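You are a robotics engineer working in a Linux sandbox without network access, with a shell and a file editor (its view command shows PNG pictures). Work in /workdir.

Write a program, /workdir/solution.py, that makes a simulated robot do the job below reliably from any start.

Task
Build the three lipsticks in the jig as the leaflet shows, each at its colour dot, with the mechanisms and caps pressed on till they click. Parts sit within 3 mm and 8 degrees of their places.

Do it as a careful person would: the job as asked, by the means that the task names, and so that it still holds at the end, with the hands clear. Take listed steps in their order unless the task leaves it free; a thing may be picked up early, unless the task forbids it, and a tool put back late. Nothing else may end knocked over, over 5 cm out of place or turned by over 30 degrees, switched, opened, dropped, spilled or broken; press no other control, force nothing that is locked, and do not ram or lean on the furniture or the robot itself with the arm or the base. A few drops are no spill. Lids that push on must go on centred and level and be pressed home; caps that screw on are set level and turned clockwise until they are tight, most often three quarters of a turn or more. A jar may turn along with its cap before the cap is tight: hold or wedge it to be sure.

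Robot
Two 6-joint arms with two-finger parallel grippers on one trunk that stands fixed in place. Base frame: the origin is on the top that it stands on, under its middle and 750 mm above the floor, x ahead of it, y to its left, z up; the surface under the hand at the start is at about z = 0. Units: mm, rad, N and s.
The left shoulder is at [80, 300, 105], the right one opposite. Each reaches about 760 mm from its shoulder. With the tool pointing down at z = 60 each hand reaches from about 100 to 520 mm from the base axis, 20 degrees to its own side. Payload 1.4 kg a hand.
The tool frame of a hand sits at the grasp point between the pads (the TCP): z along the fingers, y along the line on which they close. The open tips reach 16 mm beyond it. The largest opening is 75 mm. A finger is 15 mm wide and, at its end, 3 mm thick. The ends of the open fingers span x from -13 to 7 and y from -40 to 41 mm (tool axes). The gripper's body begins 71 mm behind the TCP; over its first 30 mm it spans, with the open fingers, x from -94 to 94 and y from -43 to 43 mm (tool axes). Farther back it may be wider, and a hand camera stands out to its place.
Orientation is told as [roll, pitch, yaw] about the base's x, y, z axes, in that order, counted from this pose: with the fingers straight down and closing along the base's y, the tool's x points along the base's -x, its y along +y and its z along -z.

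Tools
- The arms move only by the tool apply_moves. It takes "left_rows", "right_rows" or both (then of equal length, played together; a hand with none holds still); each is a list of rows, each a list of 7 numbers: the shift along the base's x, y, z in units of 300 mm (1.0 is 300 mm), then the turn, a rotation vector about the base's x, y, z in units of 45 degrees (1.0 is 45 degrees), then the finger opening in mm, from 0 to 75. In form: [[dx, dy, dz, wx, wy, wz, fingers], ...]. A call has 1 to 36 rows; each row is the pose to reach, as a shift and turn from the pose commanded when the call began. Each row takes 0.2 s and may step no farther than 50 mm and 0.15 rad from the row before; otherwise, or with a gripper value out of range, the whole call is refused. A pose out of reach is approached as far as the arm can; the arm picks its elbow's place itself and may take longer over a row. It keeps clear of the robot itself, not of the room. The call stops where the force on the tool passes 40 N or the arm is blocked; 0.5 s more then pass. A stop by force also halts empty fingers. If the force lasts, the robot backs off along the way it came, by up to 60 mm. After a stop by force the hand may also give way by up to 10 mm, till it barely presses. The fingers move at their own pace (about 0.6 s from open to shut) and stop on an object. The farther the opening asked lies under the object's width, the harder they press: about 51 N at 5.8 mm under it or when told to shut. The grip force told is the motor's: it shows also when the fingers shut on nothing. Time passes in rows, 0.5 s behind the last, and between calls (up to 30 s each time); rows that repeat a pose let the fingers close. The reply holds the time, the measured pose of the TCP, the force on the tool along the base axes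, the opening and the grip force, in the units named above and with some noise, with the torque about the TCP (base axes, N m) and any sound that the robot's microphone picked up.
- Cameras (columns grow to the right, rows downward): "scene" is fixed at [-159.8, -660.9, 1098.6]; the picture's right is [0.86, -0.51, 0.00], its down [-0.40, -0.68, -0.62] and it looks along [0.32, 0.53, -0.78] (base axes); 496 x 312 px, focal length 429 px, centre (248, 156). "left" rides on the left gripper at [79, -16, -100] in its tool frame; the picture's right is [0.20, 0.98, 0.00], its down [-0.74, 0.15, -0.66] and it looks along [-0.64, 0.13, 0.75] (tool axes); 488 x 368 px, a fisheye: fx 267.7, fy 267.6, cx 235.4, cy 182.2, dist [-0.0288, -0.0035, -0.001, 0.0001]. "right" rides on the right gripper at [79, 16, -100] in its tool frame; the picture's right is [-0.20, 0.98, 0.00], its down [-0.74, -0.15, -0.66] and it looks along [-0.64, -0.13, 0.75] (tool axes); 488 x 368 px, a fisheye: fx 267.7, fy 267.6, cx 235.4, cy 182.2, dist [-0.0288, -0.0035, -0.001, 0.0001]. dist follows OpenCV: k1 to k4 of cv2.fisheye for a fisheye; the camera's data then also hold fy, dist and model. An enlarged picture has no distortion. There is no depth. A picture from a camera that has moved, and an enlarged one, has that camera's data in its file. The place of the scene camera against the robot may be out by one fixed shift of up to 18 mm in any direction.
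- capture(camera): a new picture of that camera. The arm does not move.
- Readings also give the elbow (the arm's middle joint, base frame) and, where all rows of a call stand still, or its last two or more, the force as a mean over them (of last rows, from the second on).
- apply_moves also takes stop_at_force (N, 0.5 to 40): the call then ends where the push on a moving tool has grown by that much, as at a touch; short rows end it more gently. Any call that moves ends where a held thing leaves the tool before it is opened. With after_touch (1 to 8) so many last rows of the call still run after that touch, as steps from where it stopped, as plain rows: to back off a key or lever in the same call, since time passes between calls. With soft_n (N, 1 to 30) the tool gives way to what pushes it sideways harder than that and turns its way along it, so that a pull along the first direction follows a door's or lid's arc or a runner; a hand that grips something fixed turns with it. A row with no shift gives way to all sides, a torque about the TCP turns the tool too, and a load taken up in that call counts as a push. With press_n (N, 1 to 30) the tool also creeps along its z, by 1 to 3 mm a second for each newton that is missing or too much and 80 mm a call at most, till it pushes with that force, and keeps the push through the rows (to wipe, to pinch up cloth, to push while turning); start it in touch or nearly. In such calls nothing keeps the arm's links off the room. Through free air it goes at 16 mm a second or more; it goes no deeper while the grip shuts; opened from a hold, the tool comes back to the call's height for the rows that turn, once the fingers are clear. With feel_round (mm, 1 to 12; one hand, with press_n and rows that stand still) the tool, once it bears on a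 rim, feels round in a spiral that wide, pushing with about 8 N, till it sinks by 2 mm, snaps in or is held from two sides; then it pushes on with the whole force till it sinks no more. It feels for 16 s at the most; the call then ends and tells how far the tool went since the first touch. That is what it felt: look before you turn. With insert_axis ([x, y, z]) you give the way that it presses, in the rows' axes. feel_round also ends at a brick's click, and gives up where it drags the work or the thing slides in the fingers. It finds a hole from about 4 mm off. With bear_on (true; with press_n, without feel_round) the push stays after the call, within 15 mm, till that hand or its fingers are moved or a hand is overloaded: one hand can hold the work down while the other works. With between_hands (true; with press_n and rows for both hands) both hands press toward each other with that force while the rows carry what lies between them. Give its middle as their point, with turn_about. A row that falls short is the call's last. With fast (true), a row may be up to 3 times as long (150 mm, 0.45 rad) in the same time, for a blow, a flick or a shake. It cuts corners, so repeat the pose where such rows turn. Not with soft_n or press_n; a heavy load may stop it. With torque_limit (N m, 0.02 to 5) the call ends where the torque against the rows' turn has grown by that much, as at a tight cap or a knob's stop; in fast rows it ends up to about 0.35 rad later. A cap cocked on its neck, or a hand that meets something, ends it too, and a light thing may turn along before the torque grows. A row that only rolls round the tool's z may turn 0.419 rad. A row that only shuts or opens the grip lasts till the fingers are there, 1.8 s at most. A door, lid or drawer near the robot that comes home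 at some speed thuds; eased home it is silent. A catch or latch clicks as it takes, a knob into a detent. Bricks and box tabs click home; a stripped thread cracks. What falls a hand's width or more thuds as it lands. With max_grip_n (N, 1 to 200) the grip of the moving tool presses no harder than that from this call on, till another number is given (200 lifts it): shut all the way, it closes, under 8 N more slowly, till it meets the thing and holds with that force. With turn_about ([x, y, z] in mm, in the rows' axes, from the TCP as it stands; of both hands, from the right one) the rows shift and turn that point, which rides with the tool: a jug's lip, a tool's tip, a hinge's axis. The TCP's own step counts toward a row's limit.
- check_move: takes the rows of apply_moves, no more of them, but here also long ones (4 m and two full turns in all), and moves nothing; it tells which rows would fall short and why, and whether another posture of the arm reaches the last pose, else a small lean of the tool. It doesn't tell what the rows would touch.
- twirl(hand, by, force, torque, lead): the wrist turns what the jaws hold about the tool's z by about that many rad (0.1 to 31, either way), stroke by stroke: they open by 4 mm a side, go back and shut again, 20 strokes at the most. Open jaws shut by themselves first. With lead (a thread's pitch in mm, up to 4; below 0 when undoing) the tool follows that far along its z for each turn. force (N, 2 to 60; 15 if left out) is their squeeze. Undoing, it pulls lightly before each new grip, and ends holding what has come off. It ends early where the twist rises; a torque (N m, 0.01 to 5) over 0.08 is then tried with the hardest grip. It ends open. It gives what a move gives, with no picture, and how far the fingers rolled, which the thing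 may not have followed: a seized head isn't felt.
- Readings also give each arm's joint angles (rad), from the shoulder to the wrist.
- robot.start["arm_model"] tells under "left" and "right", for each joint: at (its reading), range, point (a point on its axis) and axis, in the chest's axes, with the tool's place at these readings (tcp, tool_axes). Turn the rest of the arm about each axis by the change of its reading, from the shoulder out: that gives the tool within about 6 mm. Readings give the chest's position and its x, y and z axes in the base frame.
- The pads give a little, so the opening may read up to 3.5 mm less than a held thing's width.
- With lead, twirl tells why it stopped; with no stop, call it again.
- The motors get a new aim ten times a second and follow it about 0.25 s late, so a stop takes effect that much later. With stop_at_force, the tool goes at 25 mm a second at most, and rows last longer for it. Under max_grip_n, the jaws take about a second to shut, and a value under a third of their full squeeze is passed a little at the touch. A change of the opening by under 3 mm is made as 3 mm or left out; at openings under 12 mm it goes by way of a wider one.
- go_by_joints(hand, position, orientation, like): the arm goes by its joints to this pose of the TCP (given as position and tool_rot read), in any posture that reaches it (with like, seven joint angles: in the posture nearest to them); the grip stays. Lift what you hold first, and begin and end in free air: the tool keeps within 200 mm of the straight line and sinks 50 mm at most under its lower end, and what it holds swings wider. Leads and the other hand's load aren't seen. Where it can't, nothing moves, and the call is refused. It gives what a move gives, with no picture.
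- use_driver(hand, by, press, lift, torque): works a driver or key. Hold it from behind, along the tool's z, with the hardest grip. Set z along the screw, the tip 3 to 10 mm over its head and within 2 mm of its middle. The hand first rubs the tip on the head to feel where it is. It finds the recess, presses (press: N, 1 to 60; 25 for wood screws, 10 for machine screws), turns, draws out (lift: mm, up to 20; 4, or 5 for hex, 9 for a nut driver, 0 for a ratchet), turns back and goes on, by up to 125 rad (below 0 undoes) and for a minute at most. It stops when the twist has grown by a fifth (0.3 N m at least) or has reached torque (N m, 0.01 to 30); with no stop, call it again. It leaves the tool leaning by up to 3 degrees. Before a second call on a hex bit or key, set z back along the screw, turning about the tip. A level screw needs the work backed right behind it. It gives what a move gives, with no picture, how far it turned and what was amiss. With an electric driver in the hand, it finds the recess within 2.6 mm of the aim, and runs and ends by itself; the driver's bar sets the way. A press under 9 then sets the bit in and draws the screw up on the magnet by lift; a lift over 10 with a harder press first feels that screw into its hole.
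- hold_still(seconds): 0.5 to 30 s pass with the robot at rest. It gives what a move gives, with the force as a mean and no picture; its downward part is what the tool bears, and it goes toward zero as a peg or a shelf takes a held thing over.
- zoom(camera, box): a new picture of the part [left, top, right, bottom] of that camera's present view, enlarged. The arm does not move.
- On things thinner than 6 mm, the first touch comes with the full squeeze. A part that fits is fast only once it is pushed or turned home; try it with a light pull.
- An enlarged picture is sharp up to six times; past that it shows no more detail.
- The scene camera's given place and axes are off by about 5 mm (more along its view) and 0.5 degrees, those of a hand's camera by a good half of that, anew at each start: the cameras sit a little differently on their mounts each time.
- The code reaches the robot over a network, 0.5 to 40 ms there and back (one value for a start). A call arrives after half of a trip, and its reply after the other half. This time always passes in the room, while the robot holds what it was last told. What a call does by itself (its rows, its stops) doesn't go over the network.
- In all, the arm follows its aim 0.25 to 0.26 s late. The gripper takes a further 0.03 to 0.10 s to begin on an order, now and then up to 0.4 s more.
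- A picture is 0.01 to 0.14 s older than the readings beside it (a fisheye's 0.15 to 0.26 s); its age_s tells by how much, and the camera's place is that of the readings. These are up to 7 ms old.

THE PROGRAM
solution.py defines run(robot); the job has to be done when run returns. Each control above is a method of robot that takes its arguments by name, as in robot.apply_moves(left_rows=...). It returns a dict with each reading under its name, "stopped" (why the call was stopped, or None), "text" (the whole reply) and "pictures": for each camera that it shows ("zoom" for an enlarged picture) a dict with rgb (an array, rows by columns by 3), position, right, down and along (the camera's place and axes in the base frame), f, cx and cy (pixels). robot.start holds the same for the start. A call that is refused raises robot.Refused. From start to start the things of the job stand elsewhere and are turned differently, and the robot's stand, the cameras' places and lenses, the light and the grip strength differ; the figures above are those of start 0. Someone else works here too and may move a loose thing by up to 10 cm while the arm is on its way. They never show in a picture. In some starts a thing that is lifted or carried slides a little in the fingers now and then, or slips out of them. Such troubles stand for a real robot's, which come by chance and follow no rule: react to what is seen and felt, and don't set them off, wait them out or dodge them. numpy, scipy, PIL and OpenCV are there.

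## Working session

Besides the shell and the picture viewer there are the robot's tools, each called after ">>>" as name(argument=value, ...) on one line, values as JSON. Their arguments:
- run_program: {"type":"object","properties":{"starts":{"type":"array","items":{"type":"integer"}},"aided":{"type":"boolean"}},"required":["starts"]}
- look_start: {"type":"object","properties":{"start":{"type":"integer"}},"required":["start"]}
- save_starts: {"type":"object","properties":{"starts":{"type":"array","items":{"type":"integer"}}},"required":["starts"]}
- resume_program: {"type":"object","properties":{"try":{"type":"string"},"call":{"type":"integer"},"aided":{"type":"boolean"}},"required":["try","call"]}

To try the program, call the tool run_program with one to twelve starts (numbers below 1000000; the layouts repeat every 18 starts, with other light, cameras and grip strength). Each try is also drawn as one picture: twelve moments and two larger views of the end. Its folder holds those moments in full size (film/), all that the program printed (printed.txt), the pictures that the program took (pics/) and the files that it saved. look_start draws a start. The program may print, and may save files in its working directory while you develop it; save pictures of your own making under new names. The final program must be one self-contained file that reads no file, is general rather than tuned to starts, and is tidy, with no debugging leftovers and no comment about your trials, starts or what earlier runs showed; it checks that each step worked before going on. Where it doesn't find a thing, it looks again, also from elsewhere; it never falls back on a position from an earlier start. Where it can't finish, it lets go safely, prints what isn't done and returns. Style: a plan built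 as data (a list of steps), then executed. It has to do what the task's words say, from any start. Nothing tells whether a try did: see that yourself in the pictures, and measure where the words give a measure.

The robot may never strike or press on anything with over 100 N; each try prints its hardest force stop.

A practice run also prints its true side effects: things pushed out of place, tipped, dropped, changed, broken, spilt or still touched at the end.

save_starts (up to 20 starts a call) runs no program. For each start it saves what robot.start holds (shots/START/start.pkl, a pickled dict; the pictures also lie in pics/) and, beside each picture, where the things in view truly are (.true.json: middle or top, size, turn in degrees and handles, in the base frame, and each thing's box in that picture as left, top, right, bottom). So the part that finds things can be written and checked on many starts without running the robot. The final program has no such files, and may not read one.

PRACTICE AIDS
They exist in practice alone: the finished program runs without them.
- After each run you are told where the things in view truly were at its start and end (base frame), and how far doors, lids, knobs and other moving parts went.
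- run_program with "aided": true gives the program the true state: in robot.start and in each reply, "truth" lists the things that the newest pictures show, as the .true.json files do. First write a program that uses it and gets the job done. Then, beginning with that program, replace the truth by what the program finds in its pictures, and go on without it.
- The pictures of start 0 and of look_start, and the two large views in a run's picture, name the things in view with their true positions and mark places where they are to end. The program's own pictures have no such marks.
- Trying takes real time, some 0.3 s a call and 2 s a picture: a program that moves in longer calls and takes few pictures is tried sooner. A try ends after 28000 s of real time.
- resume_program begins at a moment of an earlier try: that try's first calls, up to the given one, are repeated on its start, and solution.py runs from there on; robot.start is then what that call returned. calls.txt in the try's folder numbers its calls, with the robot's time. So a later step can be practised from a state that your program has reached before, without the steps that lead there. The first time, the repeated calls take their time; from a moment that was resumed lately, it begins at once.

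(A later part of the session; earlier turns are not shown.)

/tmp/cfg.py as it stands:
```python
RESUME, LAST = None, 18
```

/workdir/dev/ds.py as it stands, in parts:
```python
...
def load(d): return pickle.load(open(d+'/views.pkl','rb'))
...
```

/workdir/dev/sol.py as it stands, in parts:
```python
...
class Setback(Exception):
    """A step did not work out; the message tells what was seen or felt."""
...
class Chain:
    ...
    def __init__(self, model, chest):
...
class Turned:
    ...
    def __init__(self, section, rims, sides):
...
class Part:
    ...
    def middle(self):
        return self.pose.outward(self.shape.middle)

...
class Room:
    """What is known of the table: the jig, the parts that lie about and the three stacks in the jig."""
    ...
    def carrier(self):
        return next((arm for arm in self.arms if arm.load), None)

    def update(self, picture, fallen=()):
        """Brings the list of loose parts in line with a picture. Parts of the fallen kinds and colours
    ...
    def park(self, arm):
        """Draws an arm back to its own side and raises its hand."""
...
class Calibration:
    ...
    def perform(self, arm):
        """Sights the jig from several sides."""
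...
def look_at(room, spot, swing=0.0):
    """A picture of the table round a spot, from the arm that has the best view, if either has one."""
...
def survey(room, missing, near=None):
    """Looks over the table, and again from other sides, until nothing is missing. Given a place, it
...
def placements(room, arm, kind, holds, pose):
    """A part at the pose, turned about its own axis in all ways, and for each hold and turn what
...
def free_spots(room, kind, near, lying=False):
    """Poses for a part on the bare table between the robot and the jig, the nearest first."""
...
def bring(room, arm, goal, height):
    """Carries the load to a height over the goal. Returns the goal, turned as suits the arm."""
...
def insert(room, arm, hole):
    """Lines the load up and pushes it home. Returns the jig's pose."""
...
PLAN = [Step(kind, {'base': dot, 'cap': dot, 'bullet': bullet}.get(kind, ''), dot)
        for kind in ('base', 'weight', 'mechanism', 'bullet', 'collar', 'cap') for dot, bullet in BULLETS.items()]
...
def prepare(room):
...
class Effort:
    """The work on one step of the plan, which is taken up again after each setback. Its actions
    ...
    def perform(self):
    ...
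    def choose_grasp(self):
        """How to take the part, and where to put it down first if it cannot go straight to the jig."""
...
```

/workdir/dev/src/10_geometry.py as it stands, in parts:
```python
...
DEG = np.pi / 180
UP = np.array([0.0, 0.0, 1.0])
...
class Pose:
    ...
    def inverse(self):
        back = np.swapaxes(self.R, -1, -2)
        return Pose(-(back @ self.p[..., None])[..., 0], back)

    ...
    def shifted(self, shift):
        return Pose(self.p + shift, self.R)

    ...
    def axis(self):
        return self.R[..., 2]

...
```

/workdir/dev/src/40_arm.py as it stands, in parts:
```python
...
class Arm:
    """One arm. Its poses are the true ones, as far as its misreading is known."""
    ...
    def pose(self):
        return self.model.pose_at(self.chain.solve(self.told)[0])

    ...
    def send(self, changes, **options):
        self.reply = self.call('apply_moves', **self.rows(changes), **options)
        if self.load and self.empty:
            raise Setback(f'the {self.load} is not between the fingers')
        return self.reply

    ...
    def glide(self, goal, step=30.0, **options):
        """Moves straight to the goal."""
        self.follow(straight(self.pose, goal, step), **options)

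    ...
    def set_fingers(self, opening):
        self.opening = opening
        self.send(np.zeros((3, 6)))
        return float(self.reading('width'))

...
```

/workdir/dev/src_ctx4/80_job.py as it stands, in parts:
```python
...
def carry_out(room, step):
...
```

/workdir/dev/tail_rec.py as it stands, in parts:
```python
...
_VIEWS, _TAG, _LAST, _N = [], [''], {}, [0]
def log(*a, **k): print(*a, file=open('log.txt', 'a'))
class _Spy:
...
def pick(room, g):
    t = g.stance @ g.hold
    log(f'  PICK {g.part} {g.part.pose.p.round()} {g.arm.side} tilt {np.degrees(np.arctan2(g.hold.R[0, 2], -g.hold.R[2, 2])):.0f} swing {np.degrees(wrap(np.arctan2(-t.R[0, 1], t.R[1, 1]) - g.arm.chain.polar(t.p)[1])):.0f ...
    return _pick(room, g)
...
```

```bash
cd /workdir && cat dev/src/80_*.py; echo ------; cat dev/tail_rec.py; echo ------; cat dev/tail_go.py; echo -----; cat dev/res.py dev/mk.py dev/show.py dev/ds.py
```

```text
# ---------------------------------------------------------------- the job

Step = namedtuple('Step', 'kind colour dot')
BULLETS = {'red': 'pink', 'black': 'red', 'teal': 'purple'}
PLAN = [Step(kind, {'base': dot, 'cap': dot, 'bullet': bullet}.get(kind, ''), dot)
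        for kind in ('base', 'weight', 'mechanism', 'bullet', 'collar', 'cap') for dot, bullet in BULLETS.items()]


def missing(room):
    """The kinds and colours of which fewer parts are known than the plan needs."""
    return Counter(step[:2] for step in PLAN) - Counter((part.kind, part.colour) for part in room.parts())


def prepare(room):
    calibration = Calibration(room)
    calibration.discover()
    for arm in room.arms:
        calibration.perform(arm)
    find_leaflet(room)
    survey(room, lambda: missing(room))
    room.trays = [part.pose.p for part in room.loose if part.kind != 'bullet']


class Effort:
    """The work on one step of the plan, which is taken up again after each setback. Its actions
    return True once the part is known to be in its place."""
    PATIENCE = 16

    def __init__(self, room, step):
        self.room, self.hole, self.fitting = room, room.holes[step.dot], FITTINGS[step.kind]
        self.part = Part(step.kind, step.colour, Pose(JIG.HOLES[self.hole] + UP * self.fitting.rest))
        self.near, self.tried, self.jams = room.jig.p, [], 0
        self.released = self.felt_home = False

    def perform(self):
        patience = self.PATIENCE
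        while patience > 0:
            action = self.place if self.room.carrier() else self.inspect if self.released else self.fetch
            try:
                if action():
                    self.room.stacks[self.hole].append(self.part)
                    return
                patience, trouble = patience - 0.5, Setback(f'the {self.part} is still not in its place')
            except Setback as setback:
                patience, trouble = patience - setback.weight, setback
                self.check_hold()
        raise trouble

    def check_hold(self):
        """Notes where the load was lost, if it was."""
        arm = self.room.carrier()
        if arm:
            with suppress(Setback):
                arm.set_fingers(0.0)
            if arm.empty:
                self.near, arm.load = arm.pose.p, None
                self.released = np.linalg.norm((self.near - self.room.seat(self.hole, 0).p)[:2]) < 60
                arm.opening = self.fitting.width + PLAY

    def sought(self):
        return [name for name in missing(self.room) if name == (self.part.kind, self.part.colour)]

    def fetch(self):
        """Finds the part and picks it up. If it cannot go straight to the jig, it is put down where it can."""
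        survey(self.room, self.sought, self.near)
        if self.sought() and self.felt_home:
            return True
        grasp, spot = self.choose_grasp()
        self.near, self.jams, self.felt_home = grasp.part.pose.p, 0, False
        self.tried.append(grasp)
        pick(self.room, grasp)
        if spot:
            put_down(self.room, grasp.arm, spot)
        return False

    def is_fresh(self, grasp):
        """Whether a grasp is unlike those that were tried, and its arm has not failed there twice."""
        alike = [np.linalg.norm(other.tool.change_to(grasp.tool)[3:]) < 20 * DEG for other in self.tried
                 if other.arm is grasp.arm and np.linalg.norm(other.stance.p - grasp.stance.p) < 12]
        return len(alike) < 2 and not any(alike)

    def choose_grasp(self):
        """How to take the part, and where to put it down first if it cannot go straight to the jig."""
        room, kind = self.room, self.part.kind
        parts = [part for part in room.loose if str(part) == str(self.part)]
        if not parts:
            raise DeadEnd(f'the {self.part} is nowhere to be seen')
        seat = room.seat(self.hole, self.fitting.release)
        every = [grasp for part in parts for grasp in grasps(room, part)]
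        for spare, options in [(6.0, [grasp for grasp in every if self.is_fresh(grasp)]), (1.0, every)]:
            grasp = best_grasp(room, options, seat, spare)
            if grasp:
                return grasp, None
            for spot in free_spots(room, kind, parts[0].pose.p, lying=not parts[0].pose.upright):
                if leading_to(room, options, spot) and leading_to(room, grasps(room, Part(kind, '', spot)), seat):
                    grasp = best_grasp(room, options, spot, spare)
                    if grasp:
                        return grasp, spot
        room.loose = [part for part in room.loose if part not in parts]
        raise DeadEnd(f'neither arm can get at the {self.part}')

    def place(self):
        """Puts the load in and checks it. After three failures it is set down, to be taken anew."""
        arm = self.room.carrier()
        self.jams += 1
        if self.jams > 3:
            set_aside(self.room, arm)
            return False
        jig = insert(self.room, arm, self.hole)
        self.released = self.felt_home = True
        let_go(arm)
        return self.is_home(find_on_stack(self.room, arm, self.hole, jig, self.part))

    def is_home(self, found):
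        """A part that clicks is home only if that was heard, any other if it is low enough."""
        return bool(found) and (self.felt_home if self.fitting.clicks else found[1] < 4.0)

    def inspect(self):
        """Looks at the stack from another side, and takes the part off if it is there but not home."""
        room, self.released = self.room, False
        there = Part(self.part.kind, self.part.colour, room.seat(self.hole, self.fitting.release))
        options = [grasp for grasp in grasps(room, there) if grasp.tool.axis[2] < -0.99]
        grasp = best_grasp(room, options, there.pose, 1.0)
        if grasp is None:
            return False
        arm = grasp.arm
        arm.opening = self.fitting.width + PLAY
        arm.travel(grasp.tool.shifted(UP * 55))
        found = find_on_stack(room, arm, self.hole, sight_jig(room, arm, self.hole, self.fitting.entry), self.part)
        if self.is_home(found):
            return True
        if found and not self.felt_home:
            grip(grasp, Pose(found[0], grasp.stance.R))
        return False


def free_hands(room):
    """Sets down whatever is still held."""
    for _ in range(3):
        arm = room.carrier()
        if arm and arm.empty:
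            arm.load = None
        elif arm:
            with suppress(Setback):
                set_aside(room, arm)


def run(robot):
    room = Room([Arm(robot, side) for side in ('left', 'right')])
    undone = list(PLAN)
    try:
        prepare(room)
    except Setback as setback:
        print(f'Cannot begin: {setback}.')
    else:
        for step in PLAN:
            if step == next(other for other in undone if other.dot == step.dot) and not room.carrier():
                try:
                    Effort(room, step).perform()
                    undone.remove(step)
                except Setback as setback:
                    print(f'Stopped at the {step.dot} dot: {setback}.')
                    free_hands(room)
    for arm in room.arms:
        with suppress(Setback):
            room.park(arm)
    for step in undone:
        print('Not done:', *filter(None, step[1::-1]), f'at the {step.dot} dot.')
    if not undone:
        print('All three lipsticks are built.')
------
# ---- development only: recording
import pickle, time as _time, re as _re, os as _os, traceback as _tb
np.set_printoptions(suppress=True, precision=2, linewidth=200)
_VIEWS, _TAG, _LAST, _N = [], [''], {}, [0]
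def log(*a, **k): print(*a, file=open('log.txt', 'a'))
class _Spy:
    def __init__(s, robot): s.r, s.start, s.Refused = robot, robot.start, robot.Refused
    def __getattr__(s, name):
        def call(**kw):
            _N[0] += 1
            out = getattr(s.r, name)(**kw); _LAST[name] = out
            if out.get('truth'): _LAST['truth'] = out['truth']
            if name != 'zoom': open('texts.txt', 'a').write(f'#{_N[0]} {name} {[(k, v) for k, v in kw.items() if "rows" not in k]}\n{out["text"]}\n')
            return out
        return call
_look = Arm.look
def _rec_look(self, points):
    pic = _look(self, points)
    r = _LAST['zoom']; d = r['pictures']['zoom']
    pic.index = len(_VIEWS)
    pic.rgb = d['rgb']
    _VIEWS.append(dict(side=self.side, f=d['f'], cx=d['cx'], cy=d['cy'], png=cv2.imencode('.png', d['rgb'])[1], cam=(pic.camera.p, pic.camera.R), call=_N[0],
                       tool=(pic.tool.p, pic.tool.R), q=pic.joints, width=float(self.reading('width')), truth=r.get('truth'), tag=_TAG[0], fits=[]))
    return pic
Arm.look = _rec_look
def _name(shape): return next((k for k, v in SHAPES.items() if v is shape), type(shape).__name__)
_fit = Picture.fit
def _rec_fit(self, bodies, prior, others=(), changes=None, step=1.5):
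    import sys
    f = _fit(self, bodies, prior, others, changes, step)
    who = sys._getframe(1).f_code.co_name
    if who in ('fit_standing', '<genexpr>', '<listcomp>'): who = sys._getframe(2).f_code.co_name
    if who not in ('recognise', 'update', 'find_jig', 'measure_mount') and hasattr(self, 'index'):
        move = f.pose @ bodies[0].pose.inverse()
        pack = lambda bs: [(_name(s), p.p.copy(), p.R.copy()) for s, p in bs]
        _VIEWS[self.index]['fits'].append(dict(who=who, before=pack(bodies), after=pack([Body(s, move @ p) for s, p in bodies]), others=pack(others), prior=prior, support=f.support, cov=f.covariance))
        c = bodies[0].pose.change_to(f.pose)
        log(f'    v{self.index} {who} {_name(bodies[0].shape)} sup {f.support:.2f} n {f.count} px/mm {self.scale(f.pose.p):.1f} moved', c[:3], c[3:] / DEG, 'sd', np.sqrt(np.diag(f.covariance))[:3])
    return f
Picture.fit = _rec_fit
_send = Arm.send
def _rec_send(self, changes, **options):
    before = self.pose
    r = _send(self, changes, **options)
    c = before.change_to(self.pose)
    extra = ' '.join(l for l in r['text'].splitlines() if _re.search('sound|heard|click|thud|felt|slid|slip|left the', l, _re.I))
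    if np.linalg.norm(changes[-1][:3]) < 60 or r['stopped'] or extra:
        log(f'  #{_N[0]} {self.side[0]} x{len(changes)} ask', changes[-1][:3], 'got', c[:3], 'F', self.reading('wrist_force'), 'w', self.reading('width'), options or '', r['stopped'] or '', extra[:200])
    return r
Arm.send = _rec_send
_pick = pick
def pick(room, g):
    t = g.stance @ g.hold
    log(f'  PICK {g.part} {g.part.pose.p.round()} {g.arm.side} tilt {np.degrees(np.arctan2(g.hold.R[0, 2], -g.hold.R[2, 2])):.0f} swing {np.degrees(wrap(np.arctan2(-t.R[0, 1], t.R[1, 1]) - g.arm.chain.polar(t.p)[1])):.0f} cost {g.cost:.1f} call {_N[0]}')
    return _pick(room, g)
def _save(**more):
    pickle.dump(dict(views=_VIEWS, **more), open('views.pkl', 'wb'))
class _Dump(pickle.Pickler):
    def persistent_id(s, o):
        if isinstance(o, _Spy): return 'robot'
        if isinstance(o, type) and o.__name__ in globals() and globals()[o.__name__] is o and o.__module__ == Pose.__module__: return 'class ' + o.__name__
class _Load(pickle.Unpickler):
    def persistent_load(s, k): return s.robot if k == 'robot' else globals()[k[6:]]
def _checkpoint(room, k):
    replies = [(a.reply, a.lens) for a in room.arms]
    for a in room.arms: a.reply, a.lens = None, dict(a.lens, rgb=np.zeros(a.lens['rgb'].shape[:2] + (0,)))
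    _Dump(open(f'ck{k:02d}.pkl', 'wb')).dump((room, _N[0]))
    for a, (r, l) in zip(room.arms, replies): a.reply, a.lens = r, l
def _restore(robot, path):
    u = _Load(open(path, 'rb')); u.robot = robot
    room, _N[0] = u.load()
    for a in room.arms: a.reply = robot.start
    return room
------
def _find_checkpoint(robot):
    import glob
    here = np.r_[robot.start['left_position'], robot.start['right_position']]
    for name, k, call in RESUME:
        text = open(f'/workdir/runs/{name}/texts.txt').read()
        places = [[eval(x) for x in _re.findall(side + r'_position: (\[.*\])', block)] for block in _re.split(r'^#(?=\d+ )', text, flags=_re.M)[1:] if int(block.split()[0]) <= call for side in ('left', 'right')]
        last = [p for p in places if p][-2:]
        if np.abs(np.r_[last[0][0], last[1][0]] - here).max() < 3: return name, k
    raise RuntimeError('no checkpoint')
def run(robot):
    robot = _Spy(robot)
    try:
        if RESUME:
            name, first = _find_checkpoint(robot)
            room = _restore(robot, f'/workdir/runs/{name}/ck{first:02d}.pkl')
        else:
            room, first = Room([Arm(robot, side) for side in ('left', 'right')]), 0
            _TAG[0] = 'prepare'
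            prepare(room)
            log('holes', room.holes, 'leaflet', room.leaflet and room.leaflet.p)
            log('PARTS', *[f'{p} {p.pose.p.round()} {p.support:.2f};' for p in room.loose])
        for k, step in list(enumerate(PLAN))[first:LAST]:
            _checkpoint(room, k)
            _TAG[0] = f'{k} {step.kind}'
            log(f'STEP {k} {step} at call {_N[0]}')
            carry_out(room, step)
    except Setback as e:
        print('GAVE UP', e)
    except Exception:
        _tb.print_exc()
    finally:
        _save()
-----
"""res.py last run:step ... -> builds solution.py that resumes at any of these checkpoints"""
import sys,re,os
L=[]
for a in sys.argv[2:]:
    n,k=a.split(':');c=int(re.search(rf'STEP {k} .* at call (\d+)',open(f'/workdir/runs/{n}/log.txt').read())[1]);L.append((n,int(k),c))
open('/tmp/cfg.py','w').write(f'RESUME, LAST = {L or None}, {sys.argv[1]}\n');print(L)
os.system('cd /workdir; python dev/mk.py dev/tail_rec.py /tmp/cfg.py dev/tail_go.py')
"""mk.py [tail.py] -> solution.py ; without a tail the final program"""
import sys,glob
src=''.join(open(f).read().rstrip('\n')+'\n\n\n' for f in sorted(glob.glob('/workdir/dev/src/*.py'))).rstrip('\n')+'\n'
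open('/workdir/dev/sol.py','w').write(src)
for t in sys.argv[1:]: src+='\n\n'+open(t).read()
open('/workdir/solution.py','w').write(src)
print(len(src.splitlines()),'lines')
"""show.py run v1 v2 ... : recorded views with their fits drawn"""
from ds import *
def shape(n): return SHAPES.get(n) or {'Jig':JIG,'Leaflet':LEAFLET}[n]
def bodies(L): return [Body(shape(n),Pose(p,R)) for n,p,R in L]
def render(D,i,plain=False):
    v=D['views'][i];p=pic(v);im=p.rgb.copy()
    for f,c in zip([] if plain else v.get('fits',[]),[(255,255,0),(0,255,255),(255,0,255)]*9):
        for u in p.project(p.outline(bodies(f['after']),bodies(f['others']))[:,:3]): cv2.circle(im,tuple(int(x) for x in u),1,c,-1)
    return label(im,f"v{i} {v['tag']} "+' '.join('%.2f'%f['support'] for f in v.get('fits',[])))
def folder(r): return glob.glob(f'/workdir/runs/{r}*')[0]
if __name__=='__main__':
    D=load(folder(sys.argv[1]));ids=[]
    for a in sys.argv[2:]:
        ids+=list(range(int(a.split(':')[0]),int(a.split(':')[1])+1)) if ':' in a else [int(a)]
    n=len(ids);sheet([render(D,i) for i in ids],min(n,3 if n<7 else 4),scale=1.0 if n<4 else 0.8 if n<7 else 0.65)
"""offline access to recorded views"""
import sys,glob,pickle,re
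sys.path.insert(0,'/workdir/dev')
from sol import *
np.set_printoptions(suppress=True,precision=2,linewidth=170)
SURVEY={int(re.search(r'start(\d+)',d).group(1)):d for d in sorted(glob.glob('/workdir/runs/01[2345]_start*'))}
def load(d): return pickle.load(open(d+'/views.pkl','rb'))
def pic(v):
    rgb=cv2.imdecode(v['png'],1); tool=Pose(*v['tool'])
    p=Picture(dict(rgb=rgb,f=v['f'],cx=v['cx'],cy=v['cy']),Pose(*v['cam']),[Body(Fingers(v['width']),tool)])
    p.rgb=rgb;p.tool=tool; return p
def truth(D):
    T={}
    for v in D['views']:
        for t in v['truth'] or []: T[(t['name'],tuple(t['centre']))]=t
    return list(T.values())
def draw(p,bodies,colour=(255,255,0),img=None,scale=1):
    img=cv2.resize(p.rgb,None,fx=scale,fy=scale,interpolation=cv2.INTER_CUBIC) if img is None else img
    if bodies:
        for u in p.project(p.outline(bodies)[:,:3])*scale: cv2.circle(img,tuple(int(x) for x in u),0 if scale==1 else 1,colour,-1)
    return img
def sheet(imgs,cols,out='/tmp/m.png',scale=1.0):
    imgs=[cv2.resize(i,None,fx=scale,fy=scale,interpolation=cv2.INTER_AREA) if scale!=1 else i for i in imgs]
    h=max(i.shape[0] for i in imgs);w=max(i.shape[1] for i in imgs)
    M=np.zeros((h*((len(imgs)+cols-1)//cols),w*cols,3),np.uint8)
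    for k,i in enumerate(imgs): M[k//cols*h:k//cols*h+i.shape[0],k%cols*w:k%cols*w+i.shape[1]]=i
    cv2.imwrite(out,M[...,::-1])
def label(img,text,at=(3,14),colour=(255,255,0)):
    img=np.ascontiguousarray(img); cv2.putText(img,str(text),tuple(int(a) for a in at),0,0.45,(0,0,0),3); cv2.putText(img,str(text),tuple(int(a) for a in at),0,0.45,colour,1); return img
```

```bash
cd /workdir && export OMP_NUM_THREADS=1 OPENBLAS_NUM_THREADS=1 && python - <<'E'
import re
p='dev/tail_rec.py'; s=open(p).read()
s=s.replace("if who in ('fit_standing', '<genexpr>', '<listcomp>')","if who in ('fit_resting', '<genexpr>', '<listcomp>')")
s=s.replace("def _save(**more):","""_init = Setback.__init__
def _rec_init(self, *a):
    Exception.__init__(self, *a)
    log('  SETBACK', *a, 'call', _N[0])
    if 'still not' not in a[0]: print(f'[{_TAG[0]}] setback:', *a)
Setback.__init__ = _rec_init
def _save(**more):""")
open(p,'w').write(s)
p='dev/tail_go.py'; s=open(p).read()
s=s.replace("            carry_out(room, step)\n","            _STEP[0] = k\n            Effort(room, step).perform()\n        for arm in room.arms: room.park(arm)\n")
s="_STEP = [None]\n"+s
open(p,'w').write(s)
E
python dev/res.py 18 && python -c "
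import sys; sys.path.insert(0,'dev'); import sol; print(sol.PLAN)" && python -m pyflakes dev/sol.py 2>&1 | head
```

```text
1730 lines
[]
[Step(kind='base', colour='red', dot='red'), Step(kind='base', colour='black', dot='black'), Step(kind='base', colour='teal', dot='teal'), Step(kind='weight', colour='', dot='red'), Step(kind='weight', colour='', dot='black'), Step(kind='weight', colour='', dot='teal'), Step(kind='mechanism', colour='', dot='red'), Step(kind='mechanism', colour='', dot='black'), Step(kind='mechanism', colour='', dot='teal'), Step(kind='bullet', colour='pink', dot='red'), Step(kind='bullet', colour='red', dot='black'), Step(kind='bullet', colour='purple', dot='teal'), Step(kind='collar', colour='', dot='red'), Step(kind='collar', colour='', dot='black'), Step(kind='collar', colour='', dot='teal'), Step(kind='cap', colour='red', dot='red'), Step(kind='cap', colour='black', dot='black'), Step(kind='cap', colour='teal', dot='teal')]
python3.13: No module named pyflakes
```

>>> run_program(starts=[13,14,17], aided=true)

```text
start 13: the program ran to its end; ended at 827 s after 715 calls; force stops 0; side effects: none; picture: runs/032_start13/film.png
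truly, at the start (base frame, mm): red lipstick base middle [156.0, 40.0, 19.0], turned -66.0 degrees; steel weight middle [265.0, -358.0, 10.0], turned -90.0 degrees; pink dummy bullet middle [338.0, -213.0, 20.0], turned 34.0 degrees; gold collar middle [211.0, 65.0, 9.0], turned -66.0 degrees; black lipstick base middle [179.0, -11.0, 19.0], turned -66.0 degrees; steel weight middle [264.0, -414.0, 10.0], turned -90.0 degrees; red dummy bullet middle [194.0, -293.0, 20.0], turned 146.0 degrees; gold collar middle [325.0, -358.0, 9.0], turned -90.0 degrees; teal lipstick base middle [133.0, 91.0, 19.0], turned -66.0 degrees; steel weight middle [264.0, -470.0, 10.0], turned -90.0 degrees; gold collar middle [324.0, -470.0, 9.0], turned -90.0 degrees; silver mechanism middle [385.0, -359.0, 31.0], turned -90.0 degrees; red lipstick cap middle [289.0, 38.0, 24.0], turned -66.0 degrees; silver mechanism middle [384.0, -415.0, 31.0], turned -90.0 degrees; black lipstick cap middle [243.0, 140.0, 24.0], turned -66.0 degrees; silver mechanism middle [384.0, -471.0, 31.0], turned -90.0 degrees
truly, at the end (base frame, mm): red lipstick base middle [279.0, -104.0, 23.0], turned -98.0 degrees; gold collar middle [280.0, -236.0, 45.0], turned -106.0 degrees; black lipstick base middle [280.0, -170.0, 23.0], turned -109.0 degrees; gold collar middle [280.0, -104.0, 45.0], turned -40.0 degrees; teal lipstick base middle [279.0, -236.0, 23.0], turned -126.0 degrees; gold collar middle [280.0, -170.0, 45.0], turned -30.0 degrees; red lipstick cap middle [279.0, -104.0, 69.0], turned -56.0 degrees; black lipstick cap middle [280.0, -170.0, 69.0], turned -105.0 degrees; silver mechanism middle [279.0, -236.0, 51.0], turned -40.0 degrees; teal lipstick cap middle [280.0, -236.0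, 69.0], turned -106.0 degrees; blue parts tray middle [324.0, -414.0, 6.0], turned -90.0 degrees

start 14: the program ran to its end; ended at 867 s after 712 calls; force stops 0; side effects: none; picture: runs/032_start14/film.png
truly, at the start (base frame, mm): red lipstick base middle [254.0, 275.0, 19.0], turned -94.0 degrees; steel weight middle [226.0, -142.0, 10.0], turned -88.0 degrees; pink dummy bullet middle [398.0, 145.0, 20.0], turned -149.0 degrees; gold collar middle [314.0, 271.0, 9.0], turned -94.0 degrees; black lipstick base middle [250.0, 219.0, 19.0], turned -94.0 degrees; steel weight middle [229.0, -198.0, 10.0], turned -88.0 degrees; red dummy bullet middle [156.0, -186.0, 20.0], turned -56.0 degrees; gold collar middle [286.0, -139.0, 9.0], turned -88.0 degrees; teal lipstick base middle [258.0, 331.0, 19.0], turned -94.0 degrees; steel weight middle [231.0, -254.0, 10.0], turned -88.0 degrees; purple dummy bullet middle [53.0, 144.0, 20.0], turned 138.0 degrees; gold collar middle [291.0, -251.0, 9.0], turned -88.0 degrees; silver mechanism middle [346.0, -137.0, 31.0], turned -88.0 degrees; red lipstick cap middle [369.0, 210.0, 24.0], turned -94.0 degrees; silver mechanism middle [349.0, -193.0, 31.0], turned -88.0 degrees; black lipstick cap middle [378.0, 322.0, 24.0], turned -94.0 degrees
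truly, at the end (base frame, mm): red lipstick base middle [229.0, 96.0, 23.0], turned -154.0 degrees; pink dummy bullet middle [229.0, 96.0, 65.0], turned 171.0 degrees; gold collar middle [229.0, 96.0, 45.0], turned -145.0 degrees; black lipstick base middle [229.0, 30.0, 23.0], turned -127.0 degrees; gold collar middle [230.0, -36.0, 45.0], turned -58.0 degrees; teal lipstick base middle [229.0, -36.0, 23.0], turned -145.0 degrees; silver mechanism middle [229.0, -36.0, 51.0], turned -56.0 degrees; red lipstick cap middle [229.0, 96.0, 69.0], turned -125.0 degrees; black lipstick cap middle [229.0, 30.0, 69.0], turned -144.0 degrees; teal lipstick cap middle [229.0, -36.0, 69.0], turned -144.0 degrees; yellow die spring middle [334.0, -394.0, 39.0], turned -90.0 degrees; yellow die spring middle [334.0, -452.0, 39.0], turned -90.0 degrees; blue nest middle [210.0, -396.0, 21.0], turned -90.0 degrees; brass thumb nut middle [272.0, -394.0, 17.0], turned -90.0 degrees; brass thumb nut middle [272.0, -452.0, 17.0], turned -90.0 degrees; bronze bush middle [272.0, -510.0, 24.0], turned -90.0 degrees
[2 base] setback: the teal base is not where it was seen
[2 base] setback: the teal base is not where it was seen

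start 17: the program ran to its end; ended at 1039 s after 764 calls; force stops 0; side effects: none; picture: runs/032_start17/film.png
truly, at the start (base frame, mm): red lipstick base middle [217.0, 225.0, 19.0], turned -103.0 degrees; steel weight middle [251.0, -254.0, 10.0], turned -88.0 degrees; pink dummy bullet middle [501.0, -350.0, 20.0], turned 36.0 degrees; gold collar middle [275.0, 212.0, 9.0], turned -103.0 degrees; black lipstick base middle [204.0, 171.0, 19.0], turned -103.0 degrees; steel weight middle [253.0, -310.0, 10.0], turned -88.0 degrees; gold collar middle [311.0, -252.0, 9.0], turned -88.0 degrees; teal lipstick base middle [229.0, 280.0, 19.0], turned -103.0 degrees; steel weight middle [255.0, -366.0, 10.0], turned -88.0 degrees; gold collar middle [315.0, -364.0, 9.0], turned -88.0 degrees; silver mechanism middle [371.0, -250.0, 31.0], turned -88.0 degrees; red lipstick cap middle [321.0, 144.0, 24.0], turned -103.0 degrees; silver mechanism middle [373.0, -306.0, 31.0], turned -88.0 degrees; black lipstick cap middle [346.0, 253.0, 24.0], turned -103.0 degrees; silver mechanism middle [375.0, -362.0, 31.0], turned -88.0 degrees; teal lipstick cap middle [334.0, 198.0, 24.0], turned -103.0 degrees
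truly, at the end (base frame, mm): gold collar middle [279.0, -5.0, 45.0], turned -142.0 degrees; teal lipstick base middle [279.0, -137.0, 23.0], turned 168.0 degrees; gold collar middle [279.0, -136.0, 45.0], turned -58.0 degrees; red lipstick cap middle [279.0, -4.0, 69.0], turned -123.0 degrees; black lipstick cap middle [279.0, -70.0, 69.0], turned -153.0 degrees; silver mechanism middle [279.0, -137.0, 51.0], turned -38.0 degrees; teal lipstick cap middle [279.0, -137.0, 69.0], turned -143.0 degrees; blue nest middle [260.0, -496.0, 21.0], turned -90.0 degrees; yellow die spring middle [384.0, -494.0, 39.0], turned -90.0 degrees; brass thumb nut middle [322.0, -494.0, 17.0], turned -90.0 degrees; blue parts tray middle [313.0, -308.0, 6.0], turned -88.0 degrees; yellow die spring middle [384.0, -552.0, 39.0], turned -90.0 degrees; brass thumb nut middle [322.0, -552.0, 17.0], turned -90.0 degrees
```

```bash
cd /workdir; grep -n "SETBACK\|PICK" runs/032_start14/log.txt | head -40; for s in 13 14 17; do echo $s; grep "find_on_stack" runs/032_start$s/log.txt | awk '{printf "%s:%s ", $3,$5} END {print ""}'; done; cat runs/032_start14/printed.txt
```

```text
14:  PICK red base [255. 276.   1.] left tilt 5 swing 17 cost 0.2 call 73
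25:  SETBACK the red base is still not in its place call 84
46:  PICK black base [251. 220.   3.] left tilt 5 swing -7 cost 0.1 call 102
56:  SETBACK the black base is still not in its place call 112
77:  PICK teal base [261. 333.   2.] left tilt 5 swing 11 cost 0.1 call 130
79:  SETBACK the teal base is not where it was seen call 133
81:  PICK teal base [266. 304.   2.] left tilt 5 swing 9 cost 0.1 call 135
84:  SETBACK the teal base is not where it was seen call 138
86:  PICK teal base [269. 280.   2.] left tilt 5 swing -5 cost 0.1 call 140
98:  SETBACK the teal base is still not in its place call 151
125:  PICK weight [ 229. -142.    3.] right tilt 10 swing -3 cost 0.1 call 175
136:  SETBACK the weight is still not in its place call 186
162:  PICK weight [ 232. -197.    3.] right tilt 5 swing -11 cost 0.1 call 206
173:  SETBACK the weight is still not in its place call 217
198:  PICK weight [ 232. -254.    2.] right tilt 10 swing -36 cost 0.4 call 236
208:  SETBACK the weight is still not in its place call 246
230:  PICK mechanism [ 352. -249.    4.] right tilt 15 swing 0 cost 0.3 call 264
240:  SETBACK the mechanism is still not in its place call 274
272:  PICK mechanism [ 350. -194.    2.] right tilt 10 swing -0 cost 0.2 call 302
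284:  SETBACK the mechanism is still not in its place call 314
324:  PICK mechanism [ 348. -138.    3.] right tilt 10 swing 1 cost 0.3 call 346
334:  SETBACK the mechanism is still not in its place call 356
379:  PICK pink bullet [398. 146.   2.] left tilt 15 swing 15 cost 0.6 call 393
389:  SETBACK the pink bullet is still not in its place call 403
416:  PICK red bullet [ 158. -186.   -4.] right tilt 15 swing -51 cost 0.8 call 425
425:  SETBACK the red bullet is still not in its place call 436
448:  PICK purple bullet [ 56. 149.  -1.] left tilt 10 swing -50 cost 0.7 call 457
457:  SETBACK the purple bullet is still not in its place call 468
479:  PICK collar [317. 271.   2.] left tilt 10 swing -4 cost 0.1 call 486
489:  SETBACK the collar is still not in its place call 496
520:  PICK collar [ 293. -252.    3.] right tilt 10 swing -2 cost 0.1 call 522
530:  SETBACK the collar is still not in its place call 532
556:  PICK collar [ 289. -139.    2.] right tilt 10 swing 5 cost 0.2 call 554
566:  SETBACK the collar is still not in its place call 564
592:  PICK red cap [371. 211.   2.] left tilt 10 swing -4 cost 0.3 call 588
602:  SETBACK the red cap is still not in its place call 598
638:  PICK black cap [378. 322.   2.] left tilt 10 swing -14 cost 0.3 call 628
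650:  SETBACK the black cap is still not in its place call 640
684:  PICK teal cap [376. 267.   3.] left tilt 10 swing -4 cost 0.2 call 670
694:  SETBACK the teal cap is still not in its place call 680
13
base:0.81 base:0.80 base:0.85 weight:0.90 weight:0.68 weight:0.79 mechanism:0.76 mechanism:0.72 mechanism:0.74 bullet:0.77 bullet:0.75 bullet:0.72 collar:0.74 collar:0.67 collar:0.81 cap:0.84 cap:0.71 cap:0.77 
14
base:0.82 base:0.78 base:0.80 weight:0.84 weight:0.73 weight:0.72 mechanism:0.83 mechanism:0.79 mechanism:0.77 bullet:0.68 bullet:0.74 bullet:0.58 collar:0.50 collar:0.49 collar:0.75 cap:0.77 cap:0.80 cap:0.70 
17
base:0.87 base:0.85 base:0.88 weight:0.72 weight:0.83 weight:0.87 mechanism:0.84 mechanism:0.82 mechanism:0.81 bullet:0.72 bullet:0.70 bullet:0.72 collar:0.50 collar:0.74 collar:0.80 cap:0.81 cap:0.81 cap:0.82 
[2 base] setback: the teal base is not where it was seen
[2 base] setback: the teal base is not where it was seen
```

View /workdir/runs/032_start14/film.png

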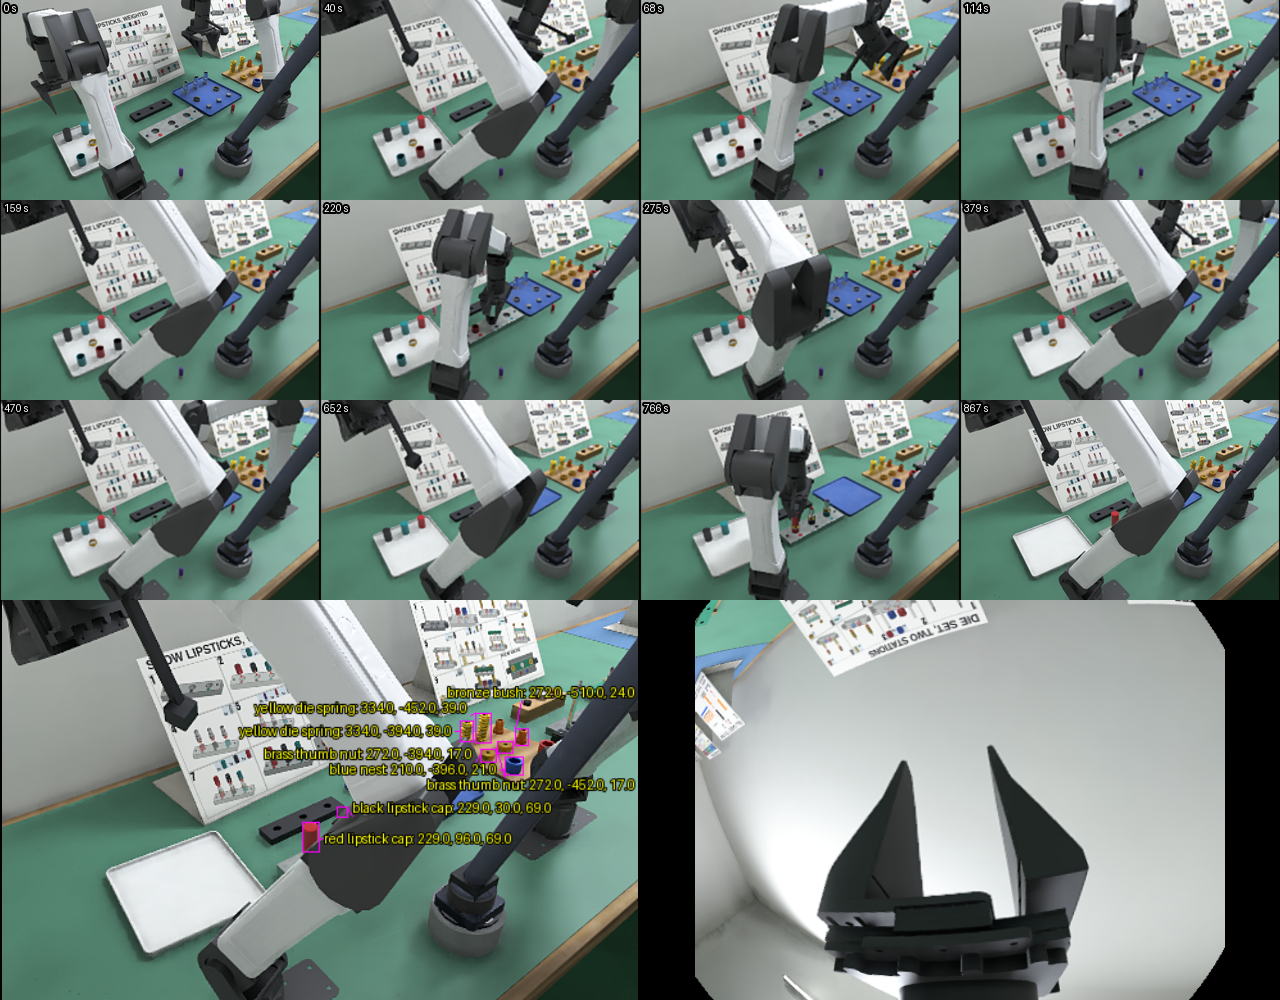

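```bash
cd /workdir && python dev/mk.py && cp -r dev/src dev/src_ctx6a
```

```text
1609 lines
```

>>> run_program(starts=[101,102,103,104])

```text
start 101: the program ran to its end; ended at 896 s after 724 calls; force stops 0; side effects: none; picture: runs/033_start101/film.png
truly, at the start (base frame, mm): red lipstick base middle [332.0, 192.0, 19.0], turned -104.0 degrees; steel weight middle [213.0, -287.0, 10.0], turned -68.0 degrees; pink dummy bullet middle [379.0, 6.0, 20.0], turned -94.0 degrees; gold collar middle [391.0, 177.0, 9.0], turned -104.0 degrees; black lipstick base middle [319.0, 137.0, 19.0], turned -104.0 degrees; steel weight middle [234.0, -339.0, 10.0], turned -68.0 degrees; red dummy bullet middle [226.0, 207.0, 20.0], turned -3.0 degrees; gold collar middle [269.0, -264.0, 9.0], turned -68.0 degrees; teal lipstick base middle [346.0, 246.0, 19.0], turned -104.0 degrees; steel weight middle [256.0, -391.0, 10.0], turned -68.0 degrees; purple dummy bullet middle [191.0, -32.0, 20.0], turned -12.0 degrees; gold collar middle [311.0, -368.0, 9.0], turned -68.0 degrees; silver mechanism middle [324.0, -241.0, 31.0], turned -68.0 degrees; red lipstick cap middle [436.0, 109.0, 24.0], turned -104.0 degrees; silver mechanism middle [345.0, -293.0, 31.0], turned -68.0 degrees; black lipstick cap middle [462.0, 217.0, 24.0], turned -104.0 degrees
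truly, at the end (base frame, mm): red lipstick base middle [279.0, -4.0, 23.0], turned -150.0 degrees; pink dummy bullet middle [280.0, -5.0, 65.0], turned -101.0 degrees; gold collar middle [279.0, -137.0, 45.0], turned -141.0 degrees; black lipstick base middle [279.0, -70.0, 23.0], turned -133.0 degrees; red dummy bullet middle [279.0, -70.0, 65.0], turned -64.0 degrees; teal lipstick base middle [279.0, -136.0, 23.0], turned -160.0 degrees; red lipstick cap middle [279.0, -4.0, 69.0], turned -124.0 degrees; black lipstick cap middle [279.0, -70.0, 69.0], turned -143.0 degrees; silver mechanism middle [279.0, -136.0, 51.0], turned -21.0 degrees; teal lipstick cap middle [279.0, -136.0, 69.0], turned -143.0 degrees; blue nest middle [260.0, -496.0, 21.0], turned -90.0 degrees; yellow die spring middle [384.0, -494.0, 39.0], turned -90.0 degrees; brass thumb nut middle [322.0, -494.0, 17.0], turned -90.0 degrees; blue parts tray middle [290.0, -316.0, 6.0], turned -68.0 degrees; yellow die spring middle [384.0, -552.0, 39.0], turned -90.0 degrees; brass thumb nut middle [322.0, -552.0, 17.0], turned -90.0 degrees
All three lipsticks are built.

start 102: the program ran to its end; ended at 813 s after 808 calls; force stops 0; side effects: none; picture: runs/033_start102/film.png
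truly, at the start (base frame, mm): red lipstick base middle [155.0, 540.0, 19.0], turned -121.0 degrees; gold collar middle [206.0, 509.0, 9.0], turned -121.0 degrees; black lipstick base middle [126.0, 492.0, 19.0], turned -121.0 degrees; red dummy bullet middle [406.0, 396.0, 20.0], turned 135.0 degrees; teal lipstick base middle [183.0, 588.0, 19.0], turned -121.0 degrees; purple dummy bullet middle [337.0, 204.0, 20.0], turned 75.0 degrees; silver mechanism middle [302.0, 32.0, 31.0], turned -112.0 degrees; red lipstick cap middle [229.0, 430.0, 24.0], turned -121.0 degrees; silver mechanism middle [281.0, -20.0, 31.0], turned -112.0 degrees; black lipstick cap middle [286.0, 526.0, 24.0], turned -121.0 degrees; silver mechanism middle [260.0, -72.0, 31.0], turned -112.0 degrees; teal lipstick cap middle [257.0, 478.0, 24.0], turned -121.0 degrees; yellow die spring middle [384.0, -252.0, 39.0], turned -90.0 degrees; bronze bush middle [382.0, -310.0, 24.0], turned -90.0 degrees; bronze bush middle [322.0, -310.0, 24.0], turned -90.0 degrees; bullet rack middle [390.0, 230.0, 7.0], turned -90.0 degrees
truly, at the end (base frame, mm): gold collar middle [279.0, 296.0, 45.0], turned 179.0 degrees; red dummy bullet middle [279.0, 230.0, 65.0], turned 80.0 degrees; teal lipstick base middle [279.0, 164.0, 23.0], turned 144.0 degrees; purple dummy bullet middle [279.0, 163.0, 65.0], turned 53.0 degrees; gold collar middle [279.0, 163.0, 45.0], turned -70.0 degrees; silver mechanism middle [279.0, 296.0, 51.0], turned -72.0 degrees; red lipstick cap middle [279.0, 296.0, 69.0], turned -162.0 degrees; black lipstick cap middle [279.0, 229.0, 69.0], turned -170.0 degrees; silver mechanism middle [279.0, 164.0, 51.0], turned -77.0 degrees; teal lipstick cap middle [279.0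, 164.0, 69.0], turned 169.0 degrees; white shell tray middle [206.0, 509.0, 6.0], turned -121.0 degrees; punch block middle [400.0, -490.0, 17.0], turned -90.0 degrees
All three lipsticks are built.

start 103: the program ran to its end; ended at 830 s after 706 calls; force stops 0; side effects: none; picture: runs/033_start103/film.png
truly, at the start (base frame, mm): red lipstick base middle [156.0, 40.0, 19.0], turned -66.0 degrees; steel weight middle [265.0, -358.0, 10.0], turned -90.0 degrees; pink dummy bullet middle [338.0, -213.0, 20.0], turned 34.0 degrees; gold collar middle [211.0, 65.0, 9.0], turned -66.0 degrees; black lipstick base middle [179.0, -11.0, 19.0], turned -66.0 degrees; steel weight middle [264.0, -414.0, 10.0], turned -90.0 degrees; red dummy bullet middle [194.0, -293.0, 20.0], turned 146.0 degrees; gold collar middle [325.0, -358.0, 9.0], turned -90.0 degrees; teal lipstick base middle [133.0, 91.0, 19.0], turned -66.0 degrees; steel weight middle [264.0, -470.0, 10.0], turned -90.0 degrees; purple dummy bullet middle [204.0, -154.0, 20.0], turned 111.0 degrees; gold collar middle [324.0, -470.0, 9.0], turned -90.0 degrees; silver mechanism middle [385.0, -359.0, 31.0], turned -90.0 degrees; red lipstick cap middle [289.0, 38.0, 24.0], turned -66.0 degrees; silver mechanism middle [384.0, -415.0, 31.0], turned -90.0 degrees; black lipstick cap middle [243.0, 140.0, 24.0], turned -66.0 degrees
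truly, at the end (base frame, mm): red lipstick base middle [279.0, -104.0, 23.0], turned -97.0 degrees; gold collar middle [280.0, -236.0, 45.0], turned -117.0 degrees; black lipstick base middle [279.0, -170.0, 23.0], turned -102.0 degrees; teal lipstick base middle [280.0, -236.0, 23.0], turned -130.0 degrees; red lipstick cap middle [279.0, -104.0, 69.0], turned -125.0 degrees; black lipstick cap middle [279.0, -170.0, 69.0], turned -113.0 degrees; silver mechanism middle [280.0, -236.0, 51.0], turned -41.0 degrees; teal lipstick cap middle [280.0, -236.0, 69.0], turned -106.0 degrees; blue parts tray middle [324.0, -415.0, 6.0], turned -90.0 degrees
All three lipsticks are built.

start 104: the program ran to its end; ended at 868 s after 732 calls; force stops 0; side effects: none; picture: runs/033_start104/film.png
truly, at the start (base frame, mm): red lipstick base middle [254.0, 275.0, 19.0], turned -94.0 degrees; steel weight middle [226.0, -142.0, 10.0], turned -88.0 degrees; pink dummy bullet middle [398.0, 145.0, 20.0], turned -149.0 degrees; gold collar middle [314.0, 271.0, 9.0], turned -94.0 degrees; black lipstick base middle [250.0, 219.0, 19.0], turned -94.0 degrees; steel weight middle [229.0, -198.0, 10.0], turned -88.0 degrees; red dummy bullet middle [156.0, -186.0, 20.0], turned -56.0 degrees; gold collar middle [286.0, -139.0, 9.0], turned -88.0 degrees; teal lipstick base middle [258.0, 331.0, 19.0], turned -94.0 degrees; steel weight middle [231.0, -254.0, 10.0], turned -88.0 degrees; purple dummy bullet middle [53.0, 144.0, 20.0], turned 138.0 degrees; gold collar middle [291.0, -251.0, 9.0], turned -88.0 degrees; silver mechanism middle [346.0, -137.0, 31.0], turned -88.0 degrees; red lipstick cap middle [369.0, 210.0, 24.0], turned -94.0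 degrees; silver mechanism middle [349.0, -193.0, 31.0], turned -88.0 degrees; black lipstick cap middle [378.0, 322.0, 24.0], turned -94.0 degrees
truly, at the end (base frame, mm): red lipstick base middle [229.0, 96.0, 23.0], turned -156.0 degrees; pink dummy bullet middle [229.0, 96.0, 65.0], turned -172.0 degrees; gold collar middle [229.0, 95.0, 45.0], turned -145.0 degrees; black lipstick base middle [229.0, 30.0, 23.0], turned -125.0 degrees; gold collar middle [228.0, -36.0, 45.0], turned -60.0 degrees; teal lipstick base middle [229.0, -36.0, 23.0], turned -156.0 degrees; silver mechanism middle [229.0, -36.0, 51.0], turned -58.0 degrees; red lipstick cap middle [229.0, 96.0, 69.0], turned -124.0 degrees; black lipstick cap middle [229.0, 30.0, 69.0], turned -144.0 degrees; teal lipstick cap middle [229.0, -36.0, 69.0], turned -145.0 degrees; yellow die spring middle [334.0, -394.0, 39.0], turned -90.0 degrees; yellow die spring middle [334.0, -452.0, 39.0], turned -90.0 degrees; brass thumb nut middle [272.0, -394.0, 17.0], turned -90.0 degrees; brass thumb nut middle [272.0, -452.0, 17.0], turned -90.0 degrees; wooden peg board middle [270.0, -452.0, 14.0], turned -90.0 degrees; bronze bush middle [332.0, -510.0, 24.0], turned -90.0 degrees
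All three lipsticks are built.
```

```bash
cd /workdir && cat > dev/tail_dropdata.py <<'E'
def run(robot):
    robot = _Spy(robot)
    rng = np.random.default_rng(int(abs(robot.start['left_position'][0]) * 10))
    try:
        room = Room([Arm(robot, side) for side in ('left', 'right')])
        _TAG[0] = 'prepare'
        prepare(room)
        for k, step in enumerate(PLAN):
            if k % 3 == 2 and step.kind not in ('cap', 'bullet', 'base'): continue
            _TAG[0] = f'{k} pick {step.kind}'
            try:
                e = Effort(room, step)
                grasp, spot = e.choose_grasp()
                pick(room, grasp)
                arm = grasp.arm
                spots = free_spots(room, step.kind, arm.pose.p)
                spots = [s for s in spots[:14] if placements(room, arm, step.kind, arm.load.pose.inverse()[None], s)[1].min() < 8]
                if k % 3 == 0 or not spots:
                    arm.glide(arm.pose.shifted(UP * rng.uniform(10, 60)))
                else:
                    s = spots[rng.integers(len(spots))]
                    bring(room, arm, s, rng.uniform(30, 100))
                at = (arm.pose @ arm.load.pose).p
                name = str(arm.load); arm.load = None
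                arm.opening = 60
                side = rng.normal(size=2) * 12
                r = arm.send([np.r_[side * j / 4, 0, 0, 0, 0] for j in range(1, 5)] + [np.r_[side, 0, 0, 0, 0]] * 5)
                log('DROP', name, at.round(), [l for l in r['text'].splitlines() if 'heard' in l])
                _TAG[0] = f'{k} dropped {name}'
                for swing in (0, 45):
                    p = look_at(room, np.r_[at[:2], 20.0], swing * DEG)
                for t in _LAST['truth']:
                    if step.kind in t['name'] and step.colour in t['name']: log('   ', t)
                room.update(p, [(step.kind, step.colour)])
                log('PARTS', *[f'{p} {p.middle.round()} {p.pose.axis.round(2)} {p.support:.2f};' for p in room.loose if p.kind == step.kind])
                room.loose = [p for p in room.loose if not (str(p) == name and np.linalg.norm(p.pose.p[:2] - at[:2]) < 40)]
            except Setback as e:
                arm = room.carrier()
                if arm: arm.load = None; arm.set_fingers(60)
        _TAG[0] = 'final survey'
        survey(room, lambda: [])
    except Exception:
        _tb.print_exc()
    finally:
        _save()
E
python dev/mk.py dev/tail_rec.py dev/tail_dropdata.py
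```

```text
1737 lines
```

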